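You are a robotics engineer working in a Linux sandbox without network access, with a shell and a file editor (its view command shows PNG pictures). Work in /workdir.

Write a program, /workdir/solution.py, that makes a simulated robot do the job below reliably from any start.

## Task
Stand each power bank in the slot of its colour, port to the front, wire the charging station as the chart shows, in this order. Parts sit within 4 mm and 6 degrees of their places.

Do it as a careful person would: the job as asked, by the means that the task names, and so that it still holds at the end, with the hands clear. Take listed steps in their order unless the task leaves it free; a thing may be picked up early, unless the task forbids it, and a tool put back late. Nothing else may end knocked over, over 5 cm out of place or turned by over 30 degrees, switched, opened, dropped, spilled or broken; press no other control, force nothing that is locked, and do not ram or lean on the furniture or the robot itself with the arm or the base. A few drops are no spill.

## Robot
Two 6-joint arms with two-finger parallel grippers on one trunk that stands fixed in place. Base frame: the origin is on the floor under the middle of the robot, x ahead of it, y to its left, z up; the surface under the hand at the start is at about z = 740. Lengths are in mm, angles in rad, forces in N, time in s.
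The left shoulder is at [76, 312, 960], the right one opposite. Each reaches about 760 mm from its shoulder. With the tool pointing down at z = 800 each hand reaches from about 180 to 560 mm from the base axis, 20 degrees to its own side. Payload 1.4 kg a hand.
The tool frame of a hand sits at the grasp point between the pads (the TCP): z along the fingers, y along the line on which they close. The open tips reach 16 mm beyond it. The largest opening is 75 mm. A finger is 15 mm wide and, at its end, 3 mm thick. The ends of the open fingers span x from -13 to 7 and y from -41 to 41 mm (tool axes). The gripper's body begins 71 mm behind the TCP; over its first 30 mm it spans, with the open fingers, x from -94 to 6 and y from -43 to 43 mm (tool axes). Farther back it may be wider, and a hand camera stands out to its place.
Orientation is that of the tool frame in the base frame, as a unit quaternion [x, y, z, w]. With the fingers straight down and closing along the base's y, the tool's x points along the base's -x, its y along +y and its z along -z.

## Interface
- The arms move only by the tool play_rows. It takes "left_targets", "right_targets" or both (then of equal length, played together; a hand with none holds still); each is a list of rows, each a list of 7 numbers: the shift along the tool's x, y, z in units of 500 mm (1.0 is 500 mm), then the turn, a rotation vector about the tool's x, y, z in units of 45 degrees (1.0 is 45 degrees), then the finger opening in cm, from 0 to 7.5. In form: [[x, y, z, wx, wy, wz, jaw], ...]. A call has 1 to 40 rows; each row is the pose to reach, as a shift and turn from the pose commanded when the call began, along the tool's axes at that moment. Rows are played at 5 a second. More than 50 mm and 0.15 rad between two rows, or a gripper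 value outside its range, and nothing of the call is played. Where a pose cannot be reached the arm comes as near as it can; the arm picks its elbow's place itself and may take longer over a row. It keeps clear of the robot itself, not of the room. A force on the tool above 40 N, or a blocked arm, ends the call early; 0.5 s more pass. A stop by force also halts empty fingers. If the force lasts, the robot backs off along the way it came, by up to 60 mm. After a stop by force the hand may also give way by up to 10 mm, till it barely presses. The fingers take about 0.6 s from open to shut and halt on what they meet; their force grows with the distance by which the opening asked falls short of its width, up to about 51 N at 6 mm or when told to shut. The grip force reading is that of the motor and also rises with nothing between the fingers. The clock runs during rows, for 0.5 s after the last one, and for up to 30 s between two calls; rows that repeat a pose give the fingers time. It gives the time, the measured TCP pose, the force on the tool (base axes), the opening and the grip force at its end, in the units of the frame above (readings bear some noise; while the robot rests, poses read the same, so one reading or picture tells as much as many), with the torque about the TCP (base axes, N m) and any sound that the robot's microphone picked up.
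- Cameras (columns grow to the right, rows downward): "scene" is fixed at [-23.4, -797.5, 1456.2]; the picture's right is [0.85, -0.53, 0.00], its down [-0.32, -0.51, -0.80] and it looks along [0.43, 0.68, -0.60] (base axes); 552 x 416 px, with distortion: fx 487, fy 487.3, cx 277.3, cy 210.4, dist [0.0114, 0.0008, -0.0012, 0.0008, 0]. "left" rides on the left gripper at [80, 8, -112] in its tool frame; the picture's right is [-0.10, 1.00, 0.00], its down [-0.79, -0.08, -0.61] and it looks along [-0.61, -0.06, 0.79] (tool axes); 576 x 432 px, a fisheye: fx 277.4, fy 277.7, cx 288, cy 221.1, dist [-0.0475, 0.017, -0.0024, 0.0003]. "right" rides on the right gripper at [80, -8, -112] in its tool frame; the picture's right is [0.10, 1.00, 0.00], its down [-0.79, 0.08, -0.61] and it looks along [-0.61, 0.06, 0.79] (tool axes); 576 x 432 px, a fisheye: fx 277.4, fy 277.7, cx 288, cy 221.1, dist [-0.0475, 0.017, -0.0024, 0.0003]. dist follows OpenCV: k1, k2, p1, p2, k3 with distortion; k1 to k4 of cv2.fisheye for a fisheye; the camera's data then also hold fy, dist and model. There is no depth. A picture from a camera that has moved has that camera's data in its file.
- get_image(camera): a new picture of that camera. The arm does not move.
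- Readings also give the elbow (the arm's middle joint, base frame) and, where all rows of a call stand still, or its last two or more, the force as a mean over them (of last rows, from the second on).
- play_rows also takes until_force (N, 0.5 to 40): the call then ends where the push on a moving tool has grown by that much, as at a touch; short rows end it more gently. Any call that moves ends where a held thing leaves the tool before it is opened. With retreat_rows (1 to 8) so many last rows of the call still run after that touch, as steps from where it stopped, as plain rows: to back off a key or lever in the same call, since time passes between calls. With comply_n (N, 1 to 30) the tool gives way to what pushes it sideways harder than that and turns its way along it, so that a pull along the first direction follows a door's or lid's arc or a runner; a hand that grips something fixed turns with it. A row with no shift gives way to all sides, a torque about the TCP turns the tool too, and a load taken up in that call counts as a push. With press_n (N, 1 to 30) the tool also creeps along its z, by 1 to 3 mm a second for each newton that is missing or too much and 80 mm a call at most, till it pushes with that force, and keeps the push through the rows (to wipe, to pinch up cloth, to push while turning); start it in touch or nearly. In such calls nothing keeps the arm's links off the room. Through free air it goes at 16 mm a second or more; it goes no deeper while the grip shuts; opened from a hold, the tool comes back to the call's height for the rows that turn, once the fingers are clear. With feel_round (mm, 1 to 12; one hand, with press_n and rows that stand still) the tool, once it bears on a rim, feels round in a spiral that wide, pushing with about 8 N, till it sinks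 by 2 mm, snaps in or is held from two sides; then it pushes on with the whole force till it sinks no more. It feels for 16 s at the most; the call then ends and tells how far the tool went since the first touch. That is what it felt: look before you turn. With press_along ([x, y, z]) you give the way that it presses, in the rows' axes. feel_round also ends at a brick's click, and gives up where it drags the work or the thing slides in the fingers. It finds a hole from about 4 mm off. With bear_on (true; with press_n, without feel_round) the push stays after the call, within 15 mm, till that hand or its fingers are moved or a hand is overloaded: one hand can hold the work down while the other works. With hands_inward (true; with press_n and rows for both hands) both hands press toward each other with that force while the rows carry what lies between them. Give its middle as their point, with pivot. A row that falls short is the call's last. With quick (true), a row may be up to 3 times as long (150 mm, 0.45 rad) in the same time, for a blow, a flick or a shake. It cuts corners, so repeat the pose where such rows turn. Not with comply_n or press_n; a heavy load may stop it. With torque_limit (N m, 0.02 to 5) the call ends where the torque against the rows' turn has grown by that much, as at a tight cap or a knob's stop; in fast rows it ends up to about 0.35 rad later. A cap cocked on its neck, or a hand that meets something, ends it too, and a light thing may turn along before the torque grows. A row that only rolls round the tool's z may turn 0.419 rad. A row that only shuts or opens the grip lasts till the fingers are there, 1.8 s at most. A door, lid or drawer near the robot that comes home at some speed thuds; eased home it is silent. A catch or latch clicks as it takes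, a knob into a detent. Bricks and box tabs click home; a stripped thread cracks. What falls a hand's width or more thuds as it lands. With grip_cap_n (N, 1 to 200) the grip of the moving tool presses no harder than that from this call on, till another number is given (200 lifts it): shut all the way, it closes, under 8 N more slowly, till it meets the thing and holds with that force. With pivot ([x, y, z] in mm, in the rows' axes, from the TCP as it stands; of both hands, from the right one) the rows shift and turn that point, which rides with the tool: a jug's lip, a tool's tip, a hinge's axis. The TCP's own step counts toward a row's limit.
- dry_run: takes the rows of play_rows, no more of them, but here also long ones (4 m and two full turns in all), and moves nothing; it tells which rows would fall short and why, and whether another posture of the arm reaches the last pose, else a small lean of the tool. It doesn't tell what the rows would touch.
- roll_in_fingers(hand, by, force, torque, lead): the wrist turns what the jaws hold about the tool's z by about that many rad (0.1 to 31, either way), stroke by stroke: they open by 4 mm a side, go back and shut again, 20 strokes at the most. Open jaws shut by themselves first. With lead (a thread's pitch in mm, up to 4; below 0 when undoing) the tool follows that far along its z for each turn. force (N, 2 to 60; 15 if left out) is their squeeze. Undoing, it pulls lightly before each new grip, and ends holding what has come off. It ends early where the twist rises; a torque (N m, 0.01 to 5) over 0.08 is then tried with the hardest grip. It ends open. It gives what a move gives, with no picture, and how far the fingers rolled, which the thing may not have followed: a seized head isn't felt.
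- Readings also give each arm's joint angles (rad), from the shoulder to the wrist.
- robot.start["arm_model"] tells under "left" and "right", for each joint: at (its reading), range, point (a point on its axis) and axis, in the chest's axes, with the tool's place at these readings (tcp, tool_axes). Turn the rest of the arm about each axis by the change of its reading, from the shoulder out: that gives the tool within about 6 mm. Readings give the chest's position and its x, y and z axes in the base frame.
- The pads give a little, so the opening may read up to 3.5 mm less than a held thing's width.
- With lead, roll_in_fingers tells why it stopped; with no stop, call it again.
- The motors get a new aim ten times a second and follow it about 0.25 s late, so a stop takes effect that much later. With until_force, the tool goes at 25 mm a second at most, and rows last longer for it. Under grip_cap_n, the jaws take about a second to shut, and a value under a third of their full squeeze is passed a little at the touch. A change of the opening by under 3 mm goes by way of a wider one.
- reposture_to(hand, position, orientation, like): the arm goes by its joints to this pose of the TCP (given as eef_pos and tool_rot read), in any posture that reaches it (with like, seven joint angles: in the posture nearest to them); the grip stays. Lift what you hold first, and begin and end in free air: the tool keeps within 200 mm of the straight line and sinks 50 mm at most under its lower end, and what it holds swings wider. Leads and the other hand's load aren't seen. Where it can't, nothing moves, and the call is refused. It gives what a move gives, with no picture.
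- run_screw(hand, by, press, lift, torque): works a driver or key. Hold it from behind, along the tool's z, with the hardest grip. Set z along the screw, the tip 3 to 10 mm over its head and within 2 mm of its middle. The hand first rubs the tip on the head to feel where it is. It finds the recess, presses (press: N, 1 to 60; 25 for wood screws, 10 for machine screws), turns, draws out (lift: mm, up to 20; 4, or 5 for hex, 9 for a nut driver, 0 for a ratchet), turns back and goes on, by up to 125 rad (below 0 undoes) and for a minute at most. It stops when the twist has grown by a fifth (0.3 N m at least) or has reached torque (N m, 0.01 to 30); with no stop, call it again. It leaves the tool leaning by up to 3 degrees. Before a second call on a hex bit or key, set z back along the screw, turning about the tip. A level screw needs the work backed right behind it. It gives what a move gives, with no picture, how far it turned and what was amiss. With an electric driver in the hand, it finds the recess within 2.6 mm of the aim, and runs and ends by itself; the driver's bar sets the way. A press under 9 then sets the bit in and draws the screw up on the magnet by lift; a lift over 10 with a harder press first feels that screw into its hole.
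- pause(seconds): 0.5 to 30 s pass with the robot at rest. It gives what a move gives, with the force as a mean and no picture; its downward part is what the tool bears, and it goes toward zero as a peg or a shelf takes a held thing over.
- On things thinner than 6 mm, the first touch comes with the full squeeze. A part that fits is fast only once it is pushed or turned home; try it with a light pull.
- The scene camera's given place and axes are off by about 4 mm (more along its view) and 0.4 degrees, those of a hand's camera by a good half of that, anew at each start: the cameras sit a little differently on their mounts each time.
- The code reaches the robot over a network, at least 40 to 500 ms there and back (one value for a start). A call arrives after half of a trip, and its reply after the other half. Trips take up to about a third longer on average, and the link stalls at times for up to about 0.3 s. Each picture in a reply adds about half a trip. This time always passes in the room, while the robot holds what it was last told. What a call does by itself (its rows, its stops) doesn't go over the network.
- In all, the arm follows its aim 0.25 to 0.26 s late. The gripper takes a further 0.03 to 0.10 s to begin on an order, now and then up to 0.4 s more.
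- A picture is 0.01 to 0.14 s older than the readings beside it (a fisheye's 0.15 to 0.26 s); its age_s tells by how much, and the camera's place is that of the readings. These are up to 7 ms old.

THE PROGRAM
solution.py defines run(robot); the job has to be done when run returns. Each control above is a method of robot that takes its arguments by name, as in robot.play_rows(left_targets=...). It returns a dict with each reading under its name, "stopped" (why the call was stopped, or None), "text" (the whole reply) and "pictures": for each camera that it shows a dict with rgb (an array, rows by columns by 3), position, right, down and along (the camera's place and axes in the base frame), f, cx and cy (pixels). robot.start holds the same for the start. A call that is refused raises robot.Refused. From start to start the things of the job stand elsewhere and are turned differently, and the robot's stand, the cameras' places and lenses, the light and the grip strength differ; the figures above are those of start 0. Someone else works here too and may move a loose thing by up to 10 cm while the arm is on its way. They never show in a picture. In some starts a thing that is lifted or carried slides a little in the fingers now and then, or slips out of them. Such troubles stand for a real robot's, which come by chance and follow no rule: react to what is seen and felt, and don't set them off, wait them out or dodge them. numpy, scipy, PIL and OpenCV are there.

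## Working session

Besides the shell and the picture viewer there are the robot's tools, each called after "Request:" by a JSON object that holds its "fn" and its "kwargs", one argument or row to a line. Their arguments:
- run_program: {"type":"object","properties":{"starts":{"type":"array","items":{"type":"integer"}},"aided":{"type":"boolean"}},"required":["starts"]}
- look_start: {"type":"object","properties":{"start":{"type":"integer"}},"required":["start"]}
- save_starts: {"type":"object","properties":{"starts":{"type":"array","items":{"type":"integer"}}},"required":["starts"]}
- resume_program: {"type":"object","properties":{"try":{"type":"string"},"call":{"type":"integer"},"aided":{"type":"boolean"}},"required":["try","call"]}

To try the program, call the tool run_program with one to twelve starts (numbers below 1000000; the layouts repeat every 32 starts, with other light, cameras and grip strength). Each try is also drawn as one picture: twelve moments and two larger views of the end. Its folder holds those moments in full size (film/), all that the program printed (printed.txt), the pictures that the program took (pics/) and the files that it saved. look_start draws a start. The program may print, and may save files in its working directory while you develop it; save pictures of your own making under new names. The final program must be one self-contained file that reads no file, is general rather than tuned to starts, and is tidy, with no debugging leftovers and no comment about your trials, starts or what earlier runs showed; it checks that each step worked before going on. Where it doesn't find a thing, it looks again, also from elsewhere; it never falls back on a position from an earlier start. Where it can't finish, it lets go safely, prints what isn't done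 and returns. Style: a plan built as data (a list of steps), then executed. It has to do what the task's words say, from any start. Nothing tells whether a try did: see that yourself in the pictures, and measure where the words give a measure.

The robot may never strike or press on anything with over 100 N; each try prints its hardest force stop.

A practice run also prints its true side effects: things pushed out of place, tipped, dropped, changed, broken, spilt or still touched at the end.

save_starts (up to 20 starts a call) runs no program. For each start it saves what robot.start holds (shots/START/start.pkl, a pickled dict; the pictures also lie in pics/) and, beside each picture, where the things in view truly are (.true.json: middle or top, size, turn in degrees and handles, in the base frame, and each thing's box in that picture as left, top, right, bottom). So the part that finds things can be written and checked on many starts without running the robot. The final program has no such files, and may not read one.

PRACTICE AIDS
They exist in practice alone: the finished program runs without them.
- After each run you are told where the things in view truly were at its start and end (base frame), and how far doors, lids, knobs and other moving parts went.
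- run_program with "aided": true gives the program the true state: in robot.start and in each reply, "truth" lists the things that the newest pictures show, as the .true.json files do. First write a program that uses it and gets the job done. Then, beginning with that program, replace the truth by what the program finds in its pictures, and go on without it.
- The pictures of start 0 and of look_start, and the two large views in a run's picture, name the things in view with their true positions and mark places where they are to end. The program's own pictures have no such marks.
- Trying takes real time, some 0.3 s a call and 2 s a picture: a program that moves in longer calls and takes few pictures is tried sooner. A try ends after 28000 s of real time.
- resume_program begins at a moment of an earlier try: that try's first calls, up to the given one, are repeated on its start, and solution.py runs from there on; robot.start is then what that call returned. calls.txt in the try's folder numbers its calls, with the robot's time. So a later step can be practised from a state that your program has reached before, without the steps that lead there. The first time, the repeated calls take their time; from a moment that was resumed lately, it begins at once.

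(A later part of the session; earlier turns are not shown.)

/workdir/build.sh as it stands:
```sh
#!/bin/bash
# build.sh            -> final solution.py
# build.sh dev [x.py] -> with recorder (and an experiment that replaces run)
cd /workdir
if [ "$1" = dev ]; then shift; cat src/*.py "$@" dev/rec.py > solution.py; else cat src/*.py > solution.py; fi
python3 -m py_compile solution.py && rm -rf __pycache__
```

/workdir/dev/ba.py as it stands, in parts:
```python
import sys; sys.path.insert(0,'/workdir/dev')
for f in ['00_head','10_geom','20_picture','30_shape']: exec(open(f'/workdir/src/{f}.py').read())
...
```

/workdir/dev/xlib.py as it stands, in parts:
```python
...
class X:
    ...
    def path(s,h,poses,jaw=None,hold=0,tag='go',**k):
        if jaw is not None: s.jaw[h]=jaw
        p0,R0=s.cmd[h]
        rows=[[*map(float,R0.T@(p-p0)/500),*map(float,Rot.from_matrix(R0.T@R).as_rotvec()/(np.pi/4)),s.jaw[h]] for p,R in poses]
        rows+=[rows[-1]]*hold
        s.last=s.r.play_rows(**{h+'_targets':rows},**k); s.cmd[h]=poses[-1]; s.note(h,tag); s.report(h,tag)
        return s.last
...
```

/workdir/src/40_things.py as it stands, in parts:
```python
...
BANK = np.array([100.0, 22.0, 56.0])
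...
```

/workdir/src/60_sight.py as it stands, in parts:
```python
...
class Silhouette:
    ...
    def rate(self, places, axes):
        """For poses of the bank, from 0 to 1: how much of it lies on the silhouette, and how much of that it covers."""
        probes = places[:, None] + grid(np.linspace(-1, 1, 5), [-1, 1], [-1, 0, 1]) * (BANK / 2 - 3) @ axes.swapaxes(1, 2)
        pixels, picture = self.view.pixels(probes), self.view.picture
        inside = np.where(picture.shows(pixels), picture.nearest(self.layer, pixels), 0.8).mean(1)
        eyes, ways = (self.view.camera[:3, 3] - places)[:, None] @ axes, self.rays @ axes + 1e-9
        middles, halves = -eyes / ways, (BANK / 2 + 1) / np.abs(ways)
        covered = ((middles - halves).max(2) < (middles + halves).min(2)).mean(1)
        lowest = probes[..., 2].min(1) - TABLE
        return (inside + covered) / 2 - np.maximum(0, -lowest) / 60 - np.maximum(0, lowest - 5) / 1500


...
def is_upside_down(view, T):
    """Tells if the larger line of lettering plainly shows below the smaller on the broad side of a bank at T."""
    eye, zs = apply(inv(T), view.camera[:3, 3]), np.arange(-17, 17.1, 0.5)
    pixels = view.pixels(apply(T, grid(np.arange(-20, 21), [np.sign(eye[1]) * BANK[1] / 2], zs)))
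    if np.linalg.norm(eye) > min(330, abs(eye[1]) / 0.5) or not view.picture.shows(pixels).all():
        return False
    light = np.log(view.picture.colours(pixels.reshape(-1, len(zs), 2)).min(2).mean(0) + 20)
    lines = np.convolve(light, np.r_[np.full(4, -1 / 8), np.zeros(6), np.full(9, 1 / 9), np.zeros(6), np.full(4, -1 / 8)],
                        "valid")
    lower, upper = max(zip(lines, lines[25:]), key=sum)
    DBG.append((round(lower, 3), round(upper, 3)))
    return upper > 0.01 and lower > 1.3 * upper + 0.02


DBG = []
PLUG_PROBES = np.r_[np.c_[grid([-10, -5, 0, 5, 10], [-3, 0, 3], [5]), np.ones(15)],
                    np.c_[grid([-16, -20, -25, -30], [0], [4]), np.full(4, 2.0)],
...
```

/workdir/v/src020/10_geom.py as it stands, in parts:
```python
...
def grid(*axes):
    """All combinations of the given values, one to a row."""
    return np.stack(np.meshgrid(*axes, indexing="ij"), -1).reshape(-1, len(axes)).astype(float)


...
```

```bash
cd /workdir && cat src/85_hands.py
```

```text
# ---------------------------------------------------------------- taking up, carrying and setting down

HOVER = 45.0
HOOKS = [65, 45, 90, 28, 110]   # how far behind a plug its cable may be hooked
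BANK_HOOKS = [-4, 2, 8]         # how far above its middle a bank may be hooked
OPEN_LINE = -110.0              # at this x, before the station, a hand has the most room
SLACK_SPAN = 140.0              # between ports as near as this a lead has the slack for a loop
HANGING = 345.0                 # a lead hangs clear of the table from a plug that is held so high
LAYING = [(0, 295), (70, 275), (140, 230), (195, 165), (230, 95), (245, 50)]        # distance gone, height
RESTING_PLACES = grid(np.arange(-170, 200, 22), np.arange(-520, 521, 22), np.arange(-180, 180, 15) * DEG)


def hover(tool):
    return shifted(tool, HOVER * unit(UP - tool[:3, 2]))


def behind(thing, axes, hook, step):
    """The pose of the shut fingers from which this step takes them into a bank, or into a plug's cable."""
    frame, size = upright(thing)
    if thing.is_bank:
        point = frame[:3, 3] - (np.abs(unit(step) @ frame[:3, :3]) @ size / 2 + 16) * unit(step) + hook * UP
    else:
        back, across, _ = rz(heading(frame)).T
        point = apply(frame, (0, 0, -size[2] / 2)) - hook * back - 16 / abs(unit(step) @ across) * unit(step)
    return fingers_on(point, axes, 0)


def tries_here(thing):
    return sum(np.linalg.norm(place - thing.pose[:3, 3]) < 20 for place in thing.tries)


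def tool_yaw(tool):
    return np.arctan2(-tool[0, 1], tool[1, 1])


class Handler(Workplace):
    """Gets a bank or a plug into a hand, held so that it can go home."""

    def __init__(self, robot):
        super().__init__(robot)
        self.tangled = set()            # the inks of leads that have fallen

    # ---- which grips lead home

    def tool_at_home(self, arm, thing, hold, leeway=0.0):
        """The tool's pose with the thing at home (a plug: either way up), if the hand can be there."""
        home = self.home(thing)
        for T in (home, home @ pose(axes=rx(np.pi)))[:1 if thing.is_bank else 2]:
            tool = T @ inv(hold)
            start = lifted(tool, 45) if thing.is_bank else shifted(tool, -45 * T[:3, 0])
            lean = np.arctan2(tool[:3, 2] @ home[:3, 0], -tool[2, 2]) / DEG
            along = apply(inv(home) @ tool, FINGERTIP)[0]
            fits = -20 < lean < 45 if thing.is_bank else \
                abs(lean - 33) < 9 + 3 * leeway and -13 < along < 4 + leeway + min(lean - 33, 4) / 2
            if fits and abs(tool[2, 1]) < 0.1 \
                    and all(arm.joints_for(one, (2 - leeway) * DEG) is not None for one in (tool, start)):
                return tool
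        return None

    def trend(self, plug, x, y):
        """The heading that its cable gives a plug which is drawn to this place before the station."""
        if not self.partner(plug).placed:
            behind = self.local(apply(plug.pose, (-110, 0, 0)))
            return np.arctan2(y - behind[1], x - behind[0])
        chord = np.arctan2(y - self.port_y(self.partner(plug).port), x + 20) % (2 * np.pi)
        return chord + (-50 if plug.kind == "small" else 50) * DEG              # by the bend that a lead keeps

    def turn_home(self, thing, T):
        """How far a thing at T must turn to go home. A plug must not put a loop into a lead that has no slack."""
        local = inv(self.station) @ T
        if thing.is_bank or not self.partner(thing).placed:
            return -heading(local)
        span = self.port_y(thing.port) - self.port_y(self.partner(thing).port)
        if abs(span) < SLACK_SPAN:
            return -heading(local)
        trend = self.trend(thing, *local[:2, 3])
        return 2 * np.pi * (span < 0) - trend - wrap(heading(local) - trend)

    def choose_grip(self, thing, T=None, most=np.inf):
        """The best (cost, arm, grip) for a thing, if it lay at T."""
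        T = thing.pose if T is None else T
        frame, size = upright(thing, T)
        room, best = self.room(thing), (most, None, None)
        if not thing.is_bank and self.partner(thing).pose is not None:
            room.add(self.partner(thing).pose, self.partner(thing).shape.boxes[:1] + [[3], [-3]])
        unwound, fallen = abs(self.turn_home(thing, T)) <= np.pi, has_fallen(thing, T)
        for rank, arm in enumerate(self.nearest_arms((frame[:3, 3] + self.home(thing)[:3, 3]) / 2)):
            for grip in bank_grips(fallen, *size) if thing.is_bank else plug_grips(*size):
                cost, tool = grip.cost + 0.5 * rank, frame @ grip.tool
                if cost >= best[0]:
                    break
                if arm.joints_for(tool, 2 * DEG) is None:
                    continue
                hold = squared(inv(tool) @ T)
                if fallen:
                    cost += REGRIP * (merit(best_stance(thing, hold)) <= merit(T))
                else:
                    cost += REGRIP * (not unwound or self.tool_at_home(arm, thing, hold) is None)
                if cost >= best[0] or arm.joints_for(hover(tool)) is None:
                    continue
                balls = hand_balls(grip.opening)
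                gap = min(room.clearance(tool, balls), room.clearance(hover(tool), balls))
                cost += max(0, 8 - gap) / 2
                if gap > 2 and over_table(tool, balls[balls[:, 3] > 0]) > 8 and cost < best[0]:
                    best = cost, arm, grip
        return best

    # ---- taking up

    def fetch(self, things):
        """Gets one of these things, by choice the first, into a hand, so that it can go home. Returns the arm."""
        for _ in range(9):
            thing = self.single_out(things)
            if thing.is_bank and not thing.port_seen and not has_fallen(thing):
                self.look_for_port(thing)
            thing.tries.append(thing.pose[:3, 3])
            if self.choose_grip(thing)[1] is None or tries_here(thing) % 3 == 0:
                self.rake(thing)
                continue
            arm = self.take(thing)
            if arm is not None:
                if abs(excess(thing, arm.hold, arm.opening)) < 1.5 + thing.is_bank \
                        and abs(self.turn_home(thing, thing.pose)) <= np.pi \
                        and self.tool_at_home(arm, thing, arm.hold, 0.5) is not None:
                    return arm
                self.set_down(arm)
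        raise Trouble(f"no good grip on the {things[0]}")

    def single_out(self, things):
        """Looks for these things, each time from another side, and returns the one that is best to take."""
        def drawback(one):
            return self.choose_grip(one)[0] + 8 * (one.port != things[0].port) + 3 * tries_here(one), one.pose[0, 3]

        turn = (0, 30, -30)[sum(len(thing.tries) for thing in things) % 3]
        seen = self.find(things, turn)
        for thing in things:
            if thing not in seen and drawback(min(seen, key=drawback))[0] > 2.5:
                place = self.place_of(seen[0] if self.place_of(thing) is None else thing)
                seen += self.spot_at(place, things, 270, turn + 30)
        return min(seen, key=drawback)

    def take(self, thing):
        """Picks up a thing that has just been seen. Returns the arm, or None if that failed."""
        for again in range(4):
            _, arm, grip = self.choose_grip(thing)
            if arm is None:
                return None
            before = upright(thing)[0]
            self.go(arm, hover(before @ grip.tool), jaw=grip.opening)
            if not self.see_again(self.look(arm), thing):
                return None
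            frame = upright(thing)[0]
            change = offset(before, frame) / (1 + again / 2)
            if np.linalg.norm(change[:3]) < 10 and np.linalg.norm(change[3:]) < 12 * DEG \
                    and arm.joints_for(frame @ grip.tool) is not None:
                return arm if self.close_on(arm, thing, grip) else None
        return None

    def see_again(self, view, thing):
        """Finds a thing anew from close by, as this hand's camera has it."""
        into, fits = adjoint(inv(thing.pose) @ upright(thing)[0]), []
        expected = inv(view.camera) @ thing.pose
        for height in (1, 4)[view.station is None:]:
            doubt = into @ spread((4, 4, height), (height if thing.is_bank else 3, height + 1, 5)) @ into.T
            for seen in (expected, best_swing(view.picture, thing.shape, expected, 25)):
                fits.append(fit_shape(view.picture, thing.shape, seen, doubt,
                                      (10, 7, 4, 2, 2)[not thing.is_bank:], expected))
        fit = max(fits, key=lambda one: min(one.share, 0.88))
        if fit.share > 0.62 and fit.found > 15:
            thing.pose = self.facing(view, thing, levelled(thing, view.camera @ fit.pose))
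            return True
        return thing in self.spot(view, [thing])

    def close_on(self, arm, thing, grip):
        """Goes down round a thing, shuts the fingers, and lifts it a little. Tells if that worked."""
        frame, thing.silhouettes = upright(thing)[0], []
        tool = goal = frame @ grip.tool
        way = unit(tool[:3, 3] - hover(tool)[:3, 3])
        allowed = 8 if thing.is_bank else 5.5, grip.spare - 1, 6
        for _ in range(3):
            arm.stroke(goal, way, 30, 0 if thing.is_bank else 2.5)
            miss = apply(arm.tool, FINGERTIP) - apply(tool, FINGERTIP)
            if (np.abs(miss @ frame[:3, :3]) < allowed).all():
                arm.grip(0, 1)
                hold = squared(inv(arm.tool) @ thing.pose)
                if not thing.is_bank:
                    hold = min(hold, hold @ pose(axes=FLAT[0]), key=lambda one: abs(excess(thing, one, arm.opening)))
                most = 2.5 if thing.is_bank else np.hypot(*thing.size[1:]) - thing.size[1] + 0.3   # across its corners
                if -1.7 < excess(thing, hold, arm.opening) < most:
                    arm.held, arm.hold, thing.placed = thing, hold, False
                    arm.slide(lifted(arm.tool, 12) if thing.is_bank else hover(tool), 8, free=False, rest=0)
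                    return True
                arm.grip(grip.opening, 1)
                break
            goal = shifted(goal, -0.5 * np.clip(miss, -4, 4) * [1, 1, 0])
        arm.slide(hover(tool), free=False)
        return False

    def see_held(self, arm, view):
        """Measures how the thing lies in the fingers."""
        thing, picture = arm.held, view.picture
        if arm.opening < thing.size.min() - 4:
            raise Trouble(f"the {thing} slipped out")
        if not thing.is_bank:
            picture = copy.copy(picture)
            picture.clear = np.ones_like(picture.clear)
        shape = thing.shape if thing.is_bank else plug_ends(thing.kind, thing.ink, True)
        across = np.abs(arm.hold[1, :3]).round()
        for slack in (1, 3, 6):
            doubt = spread(np.where(across, 0.25, slack * np.array([3, 1, 1])), np.where(across, 4 * slack, 0.3))
            fit = fit_shape(picture, shape, inv(arm.mount) @ arm.hold, doubt, (5 * slack, 3 * slack, 4, 3, 2, 2))
            if fit.share > (0.55 if thing.is_bank else 0.7) and fit.found > 10:
                arm.hold = arm.mount @ fit.pose
                return True
        return False

    def rake(self, thing):
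        """Hooks the shut fingers behind a thing that can't be gripped, and draws it into the open."""
        arm, axes, hook, step = self.way_to_rake(thing)
        self.go(arm, hover(behind(thing, axes, hook, step)), jaw=0)
        view = self.look(arm)
        if not thing.is_bank:
            self.see_again(view, thing)
        tool = behind(thing, axes, hook, step)
        self.lose(thing, thing.pose[:3, 3] + (0.9 if thing.is_bank else 0.6) * step)
        arm.stroke(tool, unit(tool[:3, 3] - hover(tool)[:3, 3]), 30, 0 if thing.is_bank else 2)
        arm.rub(shifted(tool, step), 0 if thing.is_bank else 2)
        arm.slide(hover(shifted(tool, step - 10 * unit(step))), free=False, rest=0)

    def rake_steps(self, thing):
        """The steps by which a thing may be raked, the best first."""
        room = self.room(thing)
        wanted = (OPEN_LINE - self.local(thing.pose[:3, 3])[0]) * self.station[:3, 0]
        most = 170 if thing.is_bank else 70 if self.partner(thing).placed else 140
        length = np.clip(np.linalg.norm(wanted), 60, most)

        def drawback(way):
            if thing.is_bank:
                gaps = [room.clearance(shifted(thing.pose, gone * way), thing_balls(thing))
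                        for gone in np.linspace(10, length, 10)]
                return -np.minimum(gaps, 0).mean() / 4 - way @ unit(wanted)
            nose = apply(thing.pose, (15, 0, 0)) + 0.9 * length * way
            crowding = max(0, 45 - room.clearance(pose(nose), np.zeros((1, 4)))) / 60
            return crowding - way @ unit(wanted) + 0.3 * abs(way @ thing.pose[:3, 0])

        turns = heading(self.station) + np.arange(0, 360, 20) * DEG if thing.is_bank else \
            heading(thing.pose) + grid([-90, 90], [0, -20, 20, -40, 40]).sum(1) * DEG
        ways = sorted([rz(turn)[:, 0] for turn in turns], key=drawback)
        return [part * length * way for way in ways[:5] for part in (1, 0.6)]

    def way_to_rake(self, thing):
        """The arm, the tool's axes, the place to hook and the step for raking a thing."""
        place, balls, before, after = thing.pose[:3, 3], hand_balls(0), self.room(), self.room(thing)
        hooks = BANK_HOOKS if thing.is_bank else np.roll(HOOKS, -((len(thing.tries) - 1) % 3))
        stances = sorted(grid([20, 35, 45, 0, -20], [0, -25, 25, -50, 50], [0, -45, 45, -80, 80]),
                         key=lambda stance: abs(stance[0] - 20) + abs(stance[1]) + abs(stance[2]))
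        for step, hook in itertools.product(self.rake_steps(thing), hooks):
            for arm, (lean, yaw, spin) in itertools.product(self.nearest_arms(place), stances):
                axes = tool_axes(bearing(arm, place) + yaw * DEG, lean * DEG) @ rz(spin * DEG)
                tool = behind(thing, axes, hook, step)
                poses = [shifted(tool, gone * step) for gone in np.linspace(0, 1, 8)]
                poses += [hover(poses[0]), hover(poses[-1])]
                if unit(step) @ axes[:, 2] < 0.1 and all(arm.joints_for(T, 3 * DEG) is not None for T in poses) \
                        and min(before.clearance(T, balls) for T in (tool, hover(tool))) > 3 \
                        and all(after.clearance(T, balls) > 5 for T in poses):
                    return arm, axes, hook, step
        raise Trouble(f"no way to get at the {thing}")

    # ---- carrying

    def carry(self, arm, tool):
        """Takes the held plug to a pose. The lead's loose end is drawn along, or else lifted and laid down."""
        plug, other, goal = arm.held, self.partner(arm.held), (tool @ arm.hold)[:3, 3]
        if not other.placed:
            side = 1 if self.port_y(other.port) - self.port_y(plug.port) > SLACK_SPAN else -1
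            end = self.trailing(arm, goal)
            if end is None or plug.ink in self.tangled or side * (self.local(end)[1] - self.port_y(plug.port)) < 60:
                end = self.lay(arm, tool, side)
            self.lose(other, end)
        self.go(arm, tool)

    def is_crowded(self, x, y):
        """Tells if a place before the station is under the bow of a wired lead."""
        bows = [[self.port_y(plug.port) for plug in lead] for lead in self.leads.values()
                if all(plug.placed for plug in lead)]
        return np.any([np.hypot((y - (a + b) / 2) / (abs(a - b) / 2 + 30), x / 175) < 1 for a, b in bows], 0)

    def trailing(self, arm, goal):
        """Where the loose end comes to lie if the held plug is drawn to `goal`; None if that won't do."""
        end, room = self.place_of(self.partner(arm.held)), self.room()
        if end is None:
            return None
        for point in np.linspace((arm.tool @ arm.hold)[:3, 3], goal, 12)[1:] * [1, 1, 0] + end[2] * UP:
            span = np.linalg.norm(end - point)
            end = point + (end - point) * min(1, LEAD_SPAN / span)
            cable = np.linspace(point, end, 12)[:1 if span < LEAD_SPAN else 11]
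            if room.clearance(np.eye(4), np.c_[cable, np.full(len(cable), 5)]) < 0:
                return None
        return None if self.is_crowded(*self.local(end)[:2]) else end

    def lay(self, arm, tool, side):
        """Lifts a lead till it hangs, and lays it out from one side to this pose. Returns where its end lands."""
        plug, room, balls = arm.held, self.room(), self.balls(arm)
        goal = self.local((tool @ arm.hold)[:3, 3])
        landing = apply(self.station, (-130, goal[1] + side * LAYING[-1][0], 0))
        along = -side * self.station[:3, 1]
        turn = wrap(np.arctan2(along[1], along[0]) - heading(tool @ arm.hold))
        postures = []
        for distance, height in [(0, HANGING)] + LAYING:
            for part in (1, 0.85, 0.7, 0.55, 0.4, 0):
                axes = rz(part * turn) @ tool[:3, :3]
                q = leant(arm, pose(landing + distance * along + height * UP - axes @ arm.hold[:3, 3], axes))
                if q is not None and room.clearance(arm.tool_at(q), balls) > 12 \
                        and over_table(arm.tool_at(q), balls) > 15:
                    postures.append(q)
                    break
        if len(postures) < 3:
            raise Trouble(f"no room to lay out the lead of the {plug}")
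        self.move(arm, postures[0], height=HANGING + 30, rest=5)
        arm.follow(swing(postures, 25), rest=0)
        self.tangled.discard(plug.ink)
        return landing

    # ---- setting down

    def rate_places(self, arm):
        """A first cost for each resting place: by the way there and home, and by how the cable would lie."""
        thing, (x, y, turn) = arm.held, RESTING_PLACES.T

        def distance(point):
            return np.hypot(*(RESTING_PLACES[:, :2] - self.local(point)[:2]).T)

        left = self.turn_home(thing, thing.pose) - wrap(turn + heading(self.station) - heading(thing.pose))
        anchored = not thing.is_bank and self.partner(thing).placed
        costs = distance(self.home(thing)[:3, 3] - 110 * self.station[:3, 0]) / 4 \
            + distance(apply(arm.tool, arm.hold[:3, 3])) / 8 + np.abs(left if anchored else wrap(left)) / DEG / 2
        if thing.is_bank:
            return costs
        kink = np.maximum(0, np.abs(wrap(turn - self.trend(thing, x, y))) / DEG - 35)
        return costs + 2 * kink + 150 * self.is_crowded(x, y) + sum(60 * (distance(one) < 45) for one in thing.tries)

    def resting_place(self, arm):
        """The tool's pose for setting the held thing down where it can be gripped better."""
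        thing, room, balls = arm.held, self.room(), self.balls(arm)
        anchor = None if thing.is_bank or not self.partner(thing).placed else self.partner(thing).pose
        stance = best_stance(thing, arm.hold)
        extent, hold = np.abs(stance) @ thing.size, arm.hold @ pose(axes=stance.T)
        tilted = 0.1 < abs(stance[2, 2]) < 0.9
        half = np.maximum(extent, thing.size) / 2 + (10, 14, 0)
        footprint = grid(np.arange(-half[0], half[0] + 1, 4), np.arange(-half[1], half[1] + 1, 4), [0])
        costs, needed, best = self.rate_places(arm), self.turn_home(thing, thing.pose), (np.inf, None)
        for i in np.argsort(costs):
            if costs[i] > best[0]:
                break
            T = self.station @ pose((*RESTING_PLACES[i, :2], extent[2] / 2 + 8 * tilted), rz(RESTING_PLACES[i, 2]))
            if anchor is not None and apart(T @ pose((-30, 0, 0)), anchor @ pose((-30, 0, 0))) > 0.9 * LEAD_SPAN:
                continue
            tool = T @ inv(hold)
            if arm.joints_for(tool, 2 * DEG) is None:
                continue
            cost = costs[i] + (0 if self.is_bare(apply(T, footprint)) else 600 if thing.is_bank else 150)
            turned = tool_yaw(tool) - tool_yaw(arm.tool)
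            if cost > best[0] or (anchor is not None and abs(self.turn_home(thing, T) + turned - needed) > np.pi):
                continue
            tool = lifted(tool, max(0.0, -over_table(tool, balls)))
            if arm.joints_for(hover(tool)) is None or room.clearance(tool, balls) < 12:
                continue
            if not thing.is_bank and anchor is None and self.trailing(arm, T[:3, 3]) is None:
                cost += 200
            if cost < best[0] and self.choose_grip(thing, T if tilted else T @ pose(axes=stance), 1.1)[1] is None:
                cost += 200 if thing.is_bank else 60
            best = min(best, (cost, tool), key=lambda pair: pair[0])
        if best[1] is None:
            raise Trouble(f"no room to set the {thing} down")
        return best[1]

    def set_down(self, arm):
        thing, tool, hold = arm.held, self.resting_place(arm), arm.hold
        if thing.is_bank:
            self.go(arm, lifted(tool, 12))
            self.see_held(arm, self.look(arm))
            if arm.joints_for(tool @ hold @ inv(arm.hold)) is not None:
                tool = tool @ hold @ inv(arm.hold)
        else:
            if not self.partner(thing).placed:
                end = self.trailing(arm, (tool @ hold)[:3, 3])
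                self.lose(self.partner(thing), tool[:3, 3] if end is None else end)
            self.go(arm, lifted(tool, 25))
        arm.slide(lifted(tool, -2), 4, free=False)
        self.release(arm, hover(tool))

    def release(self, arm, away):
        """Lets go where the hand is, and withdraws."""
        thing = arm.held
        thing.pose = arm.tool @ arm.hold
        arm.play([arm.joints], 1)
        arm.held = None
        arm.grip(arm.opening + 13, 1)
        arm.slide(away, 7, free=False, rest=0)
```

```bash
cd /workdir && cat src/90_skills.py src/99_plan.py; cat dev/rec.py | head -150
```

```text
# ---------------------------------------------------------------- standing banks and pushing plugs home

NOSE_DOWN = 5 * DEG             # a bank that is tilted so clears the lip of its slot
PLUG_PLAY = {"large": (1.0, 0.85), "small": (1.0, 0.8), "round": (0.65, 0.65)}      # in the port: across, up
AIMS = grid(np.arange(-4, 4.1, 0.25), np.arange(-5, 5.1, 0.25))                     # round the mouth: across, up
TOUCH_SAG = np.array([0.0, 1.0])        # a plug that presses on a face reads so much too low
LARGEST_GAP = 1.7


class Worker(Handler):
    """Stands banks in their slots, pushes plugs into ports, and checks both."""

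    inspected = False

    # ---- banks

    def stand(self, bank):
        """Stands a bank in its slot: between the walls, back to the end, then down."""
        arm = self.fetch([bank])

        def tool_at(*place):
            return self.slot(bank) @ pose(place, ry(-NOSE_DOWN)) @ inv(arm.hold)

        def height():
            return apply(inv(self.slot(bank)), apply(arm.tool, arm.hold[:3, 3]))[2]

        self.go(arm, tool_at(-6, 0, 42))
        self.see_held(arm, self.look(arm))
        for across in (0, 0, 1.5, -1.5, 0, 3, -3, 1, -1):
            arm.stroke(tool_at(-5, across, 26), -UP, 16, 8)
            if height() < 20:
                break
        else:
            raise Trouble(f"the {bank} doesn't go into its slot")
        for back in (7, 12, 17):
            arm.slide(tool_at(back, 0, 16), 3, free=False, rest=1)
            arm.slide(tool_at(back - 2, 0, -1), 3, free=False)
            if height() < 4:
                break
        self.release(arm, lifted(arm.tool, 45))
        if not self.check_bank(arm, bank):
            raise Trouble(f"the {bank} doesn't stand right")

    def check_bank(self, arm, bank):
        """Checks by its port that a bank is down in its slot, the right way round."""
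        for yaw in (0, 20, -20):
            port = apply(self.slot(bank), BANK_PORT)
            self.go(arm, viewpoint(port, heading(self.station) + yaw * DEG, 35 * DEG, 215), jaw=WIDE_OPEN)
            if self.see_port(self.look(arm), bank):
                bank.placed = True
                return True
        bank.placed = bank.port_seen = False
        return False

    def see_port(self, view, bank):
        """Tells if a bank's port is where it belongs, and measures how far to the side it is."""
        plainness, across, up = spot_port(view, bank.ink, self.slot(bank)) or (0, 0, 0)
        seen = plainness > 1.5 * PLAIN_PORT and abs(across) < 3.5 and -4 < up < 1
        if seen:
            bank.pose = self.slot(bank) @ pose((0, across, 0))
        return seen

    # ---- plugs

    def connect(self, plugs):
        """Pushes one of these plugs home in its port."""
        arm = self.fetch(plugs)
        self.push_in(arm)
        self.leave_plug(arm)

    def leave_plug(self, arm):
        plug = arm.held
        plug.placed = True
        try:
            self.release(arm, shifted(lifted(arm.tool, 32), -16 * self.station[:3, 0]))
        finally:
            plug.pose = self.home(plug)

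    def tip_place(self, arm):
        """Where the tip of the held plug is, from the mouth of its port: in, across and up."""
        plug = arm.held
        tip = apply(arm.tool @ arm.hold, [plug.size[0] / 2 + PLUGS[plug.kind][1][0], 0, 0])
        return apply(inv(self.mouth(plug.port)), tip)

    def push_in(self, arm):
        """Feels for the port with light touches, and pushes the held plug home."""
        plug = arm.held
        tip = PLUGS[plug.kind][1][0]

        def tool_at(depth, across=0.0, up=0.0, dip=0):
            tool, mouth = self.tool_at_home(arm, plug, arm.hold, 1.5), self.mouth(plug.port)
            if tool is None:
                raise Trouble(f"the {plug} has slid in the fingers")
            return mouth @ pose((depth, across, up), ry(dip * DEG)) @ pose((-tip, 0, 0)) @ inv(mouth) @ tool

        room, balls = self.room(), self.balls(arm)
        starts = [(depth, 0, 10, dip) for dip in (22, 12, 0) for depth in (-90, -75, -60)]
        start = next((one for one in starts if arm.joints_for(tool_at(*one), DEG) is not None
                      and room.clearance(tool_at(*one), balls) > 8), (-45, 0, 10, 0))
        chance = (1 + ((AIMS / [0.8, 1.2]) ** 2).sum(1) / 4) ** -3.0
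        nearness = np.exp(-0.5 * ((AIMS[:, None] - AIMS) ** 2).sum(2) / 0.9 ** 2)
        self.carry(arm, tool_at(*start))
        for _ in range(3):
            self.see_held(arm, self.look(arm))
            arm.slide(tool_at(-22), 9, rest=3)
            self.look(arm)
            drift = np.zeros(2)
            self.link.heard("snap")
            for touches in range(6):
                aim, axes = AIMS[(nearness @ chance).argmax()], self.mouth(plug.port)[:3, :3]
                arm.stroke(tool_at(0, *(aim - drift)), axes[:, 0], 18, 5)
                depth = self.tip_place(arm)[0]
                if depth < -7:
                    break
                if not touches:         # the face tells how far off the plug is along the camera's line of sight
                    arm.hold = inv(arm.tool) @ shifted(arm.tool @ arm.hold, axes @ [-1, 0, 0.35] * (depth + 0.4))
                touch = self.tip_place(arm)[1:] + TOUCH_SAG
                if self.drive_home(arm):
                    return
                drift += 0.3 * (touch - aim)
                chance *= 1 - 0.85 * np.exp(-(((AIMS - touch) / PLUG_PLAY[plug.kind]) ** 2).sum(1) ** 2)
            arm.slide(tool_at(-20), 5, rest=0, free=False)
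            arm.slide(tool_at(*start), rest=3)
        raise Trouble(f"the {plug} doesn't find its port")

    def drive_home(self, arm):
        """Shoves a plug that has met something, and harder if it has entered. Tells if it snapped home."""
        mouth = self.mouth(arm.held.port)
        for force in (20, 26, 32):
            if self.link.heard("snap"):
                return True
            if force > 20 and self.tip_place(arm)[0] < 1.5:
                return False
            arm.shove(force * mouth[:3, 0], mouth[:3, 3])
        return self.link.heard("snap")

    def see_gap(self, view, plug):
        """How far a plug stands out of its port; None if that doesn't show, and infinity if it is gone."""
        seat, shape = self.home(plug), plug_ends(plug.kind, plug.ink, False)
        pixels = view.pixels(apply(seat, grid([-12, -10, -8], [-2, 0, 2], [0])))
        if not view.picture.shows(pixels).all():
            return None
        if view.picture.nearest(view.masks[plug.ink], pixels).mean() < 0.3:
            return np.inf
        fit = max((view.fit(shape, seat @ pose((-gap, 0, 0)), spread((3, 1, 0.4), (3, 1, 2)), (4, 3, 2, 2))
                   for gap in (0, 4, 8)), key=lambda one: min(one.share, 0.8))
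        return -offset(seat, fit.pose)[0] if fit.share > 0.65 else None

    def press_home(self, plug):
        """Takes hold of a plug that has crept out of its port, and pushes it back in."""
        grip = plug_grips(*plug.size)[0]
        for arm in self.nearest_arms(plug.pose[:3, 3]):
            if all(arm.joints_for(T, DEG) is not None for T in (plug.pose @ grip.tool, hover(plug.pose @ grip.tool))):
                self.go(arm, hover(plug.pose @ grip.tool), jaw=grip.opening)
                self.look(arm)
                tool = plug.pose @ grip.tool
                arm.stroke(tool, unit(tool[:3, 3] - hover(tool)[:3, 3]), 30, 0)
                arm.grip(0, 1)
                arm.held, arm.hold = plug, inv(arm.tool) @ plug.pose
                self.link.heard("snap")
                self.drive_home(arm)
                self.leave_plug(arm)
                return

    def check_plugs(self):
        """Looks at each plug that was pushed home, and sees to those that aren't. Tells if all were."""
        plugs = [thing for thing in self.standing() if not thing.is_bank]
        view, sound = None, True
        for plug in sorted(plugs, key=lambda one: -self.port_y(one.port)):
            y, gap = self.port_y(plug.port), None
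            if view is not None and abs(self.local(view.camera[:3, 3])[1] - y) < 70:
                gap = self.see_gap(view, plug)
            for aside, yaw in ((-35, 0), (0, 30), (0, -30)):
                if gap is None or gap > LARGEST_GAP:
                    view = self.look_at(apply(self.station, (-26, y + aside, PORT_HEIGHT)), 200, yaw, plugs, True)
                    gap = gap if view is None else self.see_gap(view, plug)
            if gap == np.inf:
                plug.placed = False
                self.lose(plug, apply(self.home(plug), (-60, 0, 0)))
            elif gap is None or gap > LARGEST_GAP:
                plug.pose = self.home(plug) @ pose((-(gap or 0), 0, 0))
                self.press_home(plug)
            sound &= gap is not None and gap <= LARGEST_GAP
        return sound

    # ---- after trouble

    def recover(self):
        """Leaves the hands empty and clear of the table."""
        for arm in self.arms.values():
            thing = arm.held
            if thing is not None:
                with contextlib.suppress(Trouble):
                    arm.grip(0, 2)
            if thing is not None and arm.opening > thing.size.min() - 4:
                try:
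                    away = 45 * UP if thing.is_bank else -30 * self.station[:3, 0]
                    if self.room().clearance(arm.tool, self.balls(arm)) < 10:
                        arm.slide(shifted(arm.tool, away), 6, free=False)
                    thing.pose = arm.tool @ arm.hold
                    self.set_down(arm)
                except Trouble as trouble:
                    print(f"The {thing} is let go where it is: {trouble}.")
            if arm.held is not None:
                thing.placed = False
                self.lose(thing, arm.tool[:3, 3])
                if not thing.is_bank:
                    self.tangled.add(thing.ink)
                arm.held = None
                with contextlib.suppress(Trouble):
                    arm.grip(arm.opening + 15, 1)


# ---------------------------------------------------------------- the job

@dataclass
class Survey:
    """Find the station, the chart and the loose things."""

    def is_done(self, worker):
        return worker.surveyed

    def do(self, worker):
        worker.survey()


@dataclass
class Stand:
    """Stand the bank of this colour in its slot."""
    ink: str

    def is_done(self, worker):
        return worker.banks[self.ink].placed

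    def do(self, worker):
        worker.stand(worker.banks[self.ink])


@dataclass
class Wire:
    """Push both plugs of the lead of this colour home. Its ends are (kind of plug, port)."""
    ink: str
    ends: list

    def is_done(self, worker):
        return all(plug.placed for plug in worker.leads[self.ink])

    def do(self, worker):
        lead = worker.leads[self.ink]
        free = [(kind, port) for kind, port in self.ends if not any(p.placed and p.port == port for p in lead)]
        loose = [plug for plug in lead if not plug.placed]
        for plug in loose:
            plug.port = next(port for kind, port in free if kind == plug.kind)
        worker.connect(sorted(loose, key=lambda plug: plug.port != free[0][1]))


@dataclass
class Inspect:
    """See that all plugs are still fully home; push back or wire again those that aren't."""
    wiring: list

    def is_done(self, worker):
        return worker.inspected

    def do(self, worker):
        worker.inspected = worker.check_plugs()
        if not all([carry_out(worker, step) for step in self.wiring]) or not worker.inspected:
            raise Trouble("not all plugs were home")


# A lead's first end is that for the farther port, so that the other trails to the side of its own.
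WIRING = [Wire("red", [("large", "hub 1"), ("small", "red bank")]),
          Wire("green", [("small", "green bank"), ("large", "hub 2")]),
          Wire("blue", [("large", "hub 3"), ("small", "blue bank")]),
          Wire("yellow", [("large", "hub DOCK"), ("small", "dock")]),
          Wire("dark", [("round", "hub IN"), ("round", "supply")])]
PLAN = [Survey(), Stand("blue"), Stand("red"), Stand("green"), *WIRING, Inspect(WIRING)]
TRIES = 6


def carry_out(worker, step):
    """Works at a step till it is done, or has gone wrong too often. Tells if it is done."""
    troubles = 0
    while not step.is_done(worker) and troubles < TRIES:
        try:
            step.do(worker)
        except Trouble as trouble:
            print(f"Trouble: {trouble}.")
            troubles += 1
            worker.recover()
    return step.is_done(worker)


def run(robot):
    worker = Worker(robot)
    for step in PLAN:
        if not carry_out(worker, step):
            break
    worker.park()
    for thing in worker.things():
        if not thing.placed:
            print(f"Not done: the {thing} is not in its place.")
    if not worker.inspected:
        print("Not done: the plugs weren't all seen to be fully home.")


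# ======== DEV recorder
import pickle as _pk, time as _tm, traceback as _tb, os as _os
np.set_printoptions(precision=2,suppress=True,linewidth=200)
_S={'n':0,'t':0,'log':None,'truth':None}
def log(*a):
    if _S['log']: print(f"{_S['n']:4d} {_S['t']:5.0f}",*a,file=_S['log'],flush=True)
class _Rec:
    def __init__(s,robot):
        s._r=robot; s.start=robot.start; s.Refused=robot.Refused; s.n=0; s.f=open('rec.pkl','wb'); s._w(('start',{},robot.start))
    def _w(s,x):
        n,k,r=x
        if isinstance(r,dict) and r.get('pictures'):
            r=dict(r); r['pictures']={c:{**p,'rgb':cv2.imencode('.png',np.asarray(p['rgb']))[1]} for c,p in r['pictures'].items()}
        _pk.dump((n,k,r),s.f); s.f.flush()
    def __getattr__(s,name):
        def call(**k):
            s.n+=1; _S['n']=s.n
            try: r=getattr(s._r,name)(**k)
            except s.Refused as e:
                s._w((name,k,'refused: '+str(e))); log('REFUSED',name,e); raise
            s._w((name,k,r)); _note(name,r)
            return r
        return call
def _note(name,r):
    _S['t']=r.get('time',_S['t'])
    if name=='get_image': _S['truth']=r.get('truth')
    if r.get('stopped'): log('STOPPED',r['stopped'])
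    if r.get('heard'): log('HEARD',r['heard'])
    if name!='dry_run':
        for l in r.get('text','').split('\n'):
            if 'short' in l: log('SHORT',l[:250])
def show(T): return 'None' if T is None else f'{T[:3,3].round(1)} h{heading(T)/DEG:.1f} p{-np.arcsin(np.clip(T[2,0],-1,1))/DEG:.1f} r{np.arctan2(T[2,1],T[2,2])/DEG:.1f}'
def showtool(T): return f'{apply(T,FINGERTIP).round(1)} yaw{np.arctan2(-T[0,1],T[1,1])/DEG:.0f} lean{np.arctan2(-T[2,0],-T[2,2])*-1/DEG:.0f} roll{np.arcsin(T[2,1])/DEG:.0f}'
def tru(t):
    T=[x for x in _S['truth'] or [] if ('bank' if t.is_bank else 'plug') in x['name']]
    if not T or t.pose is None: return ''
    x=min(T,key=lambda x:np.linalg.norm(x['centre']-t.pose[:3,3]))
    if np.linalg.norm(x['centre']-t.pose[:3,3])>45: return '| no truth'
    return f"| true {x['name'][:5]} {x['centre']} h{(x['yaw']+270)%360-180:.0f} tilt{x['tilt']} z{x['foot_top_z']}"
def _wrap(cls,name,before=None,after=None):
    f=getattr(cls,name,None)
    if f is None: return
    def g(s,*a,**k):
        try:
            if before: before(s,*a,**k)
        except Exception as e: log('LOGERR',name,repr(e))
        try: r=f(s,*a,**k)
        except Trouble as e:
            if not getattr(e,'said',0): log('TROUBLE in',name,':',e); e.said=1
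            raise
        try:
            if after: after(s,r,*a,**k)
        except Exception as e: log('LOGERR',name,repr(e))
        return r
    setattr(cls,name,g)
_D=np.array([1,1,1,1/DEG,1/DEG,1/DEG])
def _fit(s,r,*a,**k): _S['fit']=r
def _lf(): return f"fit {_S['fit'].share:.2f}/{_S['fit'].found:.0f}"
_fs=fit_shape
def fit_shape(*a,**k):
    r=_fs(*a,**k); _S['fit']=r; return r
_wrap(Worker,'__init__',after=lambda s,r,*a:_S.update(w=s))
_wrap(Arm,'stroke',after=lambda s,r,*a:s.held and not s.held.is_bank and _S.update(raw=_S['w'].tip_place(s).round(1)))
def _look(s,v,arm):
    _pk.dump((_S['n'],dict(camera=v.camera,tool=arm.tool,W=s.station,opening=arm.opening,hold=arm.hold if arm.held else None,held=arm.held and (arm.held.kind,arm.held.ink,arm.held.port),hand=arm.hand,clear=np.packbits(v.picture.clear),st=v.station is not None)),_S['views']); _S['views'].flush()
_wrap(Worker,'look',after=_look)
def L(s,T): return show(inv(s.station)@T) if T is not None else 'None'
_wrap(Worker,'survey',after=lambda s,r:[log('station',show(s.station),'chart',show(s.chart))]+[log('  ',t,L(s,t.pose),round(t.range) if t.pose is not None else '',t.port_seen or '') for t in s.things()])
_wrap(Worker,'sight_station',after=lambda s,r,arm,v:_S.update(st=r))
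_wrap(Worker,'stand',lambda s,b:log('=== stand',b)); _wrap(Worker,'connect',lambda s,p:log('=== connect',p[0],p[0].port))
_wrap(Worker,'look_from',after=lambda s,r,poses,p,*a,**k:log('look',s.local(p).round()[:2],s.active.hand if r else 'NO VIEW','st',_S.get('st')))
_wrap(Worker,'look_for_port',after=lambda s,r,b:log('look_for_port',b.port_seen,L(s,b.pose),tru(b)))
_wrap(Worker,'find',after=lambda s,r,*a,**k:[log('found',t,L(s,t.pose),round(t.range),'turn',round(s.turn_home(t,t.pose)/DEG),tru(t)) for t in r])
_wrap(Worker,'see_again',after=lambda s,r,v,t:log('see_again',r,L(s,t.pose),_lf(),'st',_S.get('st'),tru(t)))
_wrap(Worker,'close_on',lambda s,arm,t,g:log('close_on',arm.hand,t,showtool(upright(t)[0]@g.tool),'open',round(g.opening),'cost',round(g.cost,1)),lambda s,r,arm,t,*a:log('NO GRIP') if not r else log('holding',arm.opening,'hold',show(inv(pose(FINGERTIP,tool_axes(0,0)))@arm.hold)))
_wrap(Arm,'stroke',after=lambda s,r,goal,way,*a:log('  stroke miss',(apply(s.tool,FINGERTIP)-apply(goal,FINGERTIP)).round(1),'F',s.reading('contact_force')))
_wrap(Arm,'rub',after=lambda s,r,goal,*a:log('  rub miss',(apply(s.tool,FINGERTIP)-apply(goal,FINGERTIP)).round(1),'F',s.reading('contact_force')))
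_wrap(Arm,'grip',after=lambda s,r,jaw,*a:jaw==0 and log('  shut',s.opening))
_wrap(Worker,'see_held',lambda s,arm,v:_S.update(hold=arm.hold),lambda s,r,arm,v:log('see_held',r,_lf(),'change',(offset(_S['hold'],arm.hold)*_D).round(1),'open',arm.opening,'st',_S.get('st')))
_wrap(Worker,'resting_place',after=lambda s,r,arm:log('rest',arm.held,L(s,r@arm.hold),showtool(r)))
_wrap(Worker,'way_to_rake',after=lambda s,r,p:log('rake',p,r[0].hand,showtool(pose(axes=r[1])),'hook',r[2],'step',r[3].round()))
_wrap(Worker,'lay',lambda s,arm,tool,side:log('lay',side))
_wrap(Worker,'lose',lambda s,t,p:log('lose',t,s.local(p).round()[:2]))
_wrap(Worker,'release',lambda s,arm,*a:log('release',arm.held,L(s,arm.tool@arm.hold)))
_wrap(Worker,'see_port',after=lambda s,r,v,b:log('see_port',b,r,np.array(spot_port(v,b.ink,s.slot(b)) or ()),'st',_S.get('st'),tru(b)))
_wrap(Worker,'see_gap',after=lambda s,r,v,p:log('see_gap',p.port,r and round(r,1),'st',_S.get('st')))
_wrap(Worker,'drive_home',lambda s,arm:log('  TOUCH',arm.held.kind,arm.held.port,_S.get('raw'),s.tip_place(arm)[2].round(1)),lambda s,r,arm:log('  AFTER',r,s.tip_place(arm)))
for _n in('take','fetch','push_in','move','rake','set_down'): _wrap(Worker,_n)
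_wrap(Worker,'press_home',lambda s,p:log('press_home',p))
_wrap(Worker,'recover',lambda s:log('recover'))
_run=run
def run(robot):
    t=_tm.process_time(); _S['log']=open('log.txt','w'); _S['views']=open('views.pkl','wb')
    try: _run(_Rec(robot))
    except Exception: print(_tb.format_exc()[-700:]); log(_tb.format_exc())
    log('cpu',round(_tm.process_time()-t))
def restore(robot,cls=None):
    d=_pk.load(open('/workdir/v/snap.pkl','rb')); robot.start={**d['last'],**robot.start}; w=Worker(robot); T=w.things()
    w.bearings.state,w.bearings.covariance=d['b']; w.station_known=w.surveyed=True; w.active=w.arms.get(d['active']); w.bare=d['bare']; w.chart=d['chart']; w.tangled=d['tangled']; w.last_places={T[i]:p for i,p in d['last_places'].items()}
    for t,x in zip(T,d['things']): t.__dict__.update(x)
    for h,x in d['arms'].items(): w.arms[h].__dict__.update(x); w.arms[h].held=None if x['held'] is None else T[x['held']]
    return w
def sound(r): return [l for l in r['text'].split('\n') if not l.startswith(('left_','right_','chest','time','left joints','right joints'))]
```

```bash
cd /workdir && cp -r src v/src021 && python3 - <<'E'
import sys
sys.path.insert(0,'/workdir/dev'); from ed import *
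sub('60','''    lines = np.convolve(light, np.r_[np.full(4, -1 / 8), np.zeros(6), np.full(9, 1 / 9), np.zeros(6), np.full(4, -1 / 8)],
                        "valid")
''','''    lines = np.convolve(light, np.repeat([-1 / 8, 0, 1 / 9, 0, -1 / 8], [4, 6, 9, 6, 4]), "valid")
''')
sub('60','''    DBG.append((round(lower, 3), round(upper, 3)))
''','')
sub('60','''DBG = []
''','')
sub('60','''        probes = places[:, None] + grid(np.linspace(-1, 1, 5), [-1, 1], [-1, 0, 1]) * (BANK / 2 - 3) @ axes.swapaxes(1, 2)
''','''        probes = grid(np.linspace(-1, 1, 5), [-1, 1], [-1, 0, 1]) * (BANK / 2 - 3)
        probes = places[:, None] + probes @ axes.swapaxes(1, 2)
''')
sub('99','TRIES = 6','TRIES = 8')
E
./build.sh dev && awk 'length>120{print FILENAME": "FNR}' src/*.py; cat dev/lg.sh; ls runs | tail -20; df -h /workdir | tail -1
```

```text
#!/bin/bash
# lg.sh RUN START from to
f=$(ls -d /workdir/runs/$(printf %03d $1)_start$2)/log.txt
awk -v a=${3:-0} -v b=${4:-99999} '$1+0>=a && $1+0<=b' $f | sed -E 's/ +/ /g; s/ p-?0\.0 r-?0\.0//; s/\[ /[/g; s/ st True//; s/\.0([],])/\1/g; s/ tilt(0|90) z\[740, 7[0-9]+\]//' | cut -c1-${5:-170}
017_start13
017_start8
018_start13
018_start16
019_start33
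019_start36
019_start39
019_start42
020_start36
020_start37
020_start39
020_start51
020_start55
020_start60
021_start1
021_start10
021_start3
021_start5
021_start6
021_start9
/dev/vda        252G  3.5G   78G   5% /
```

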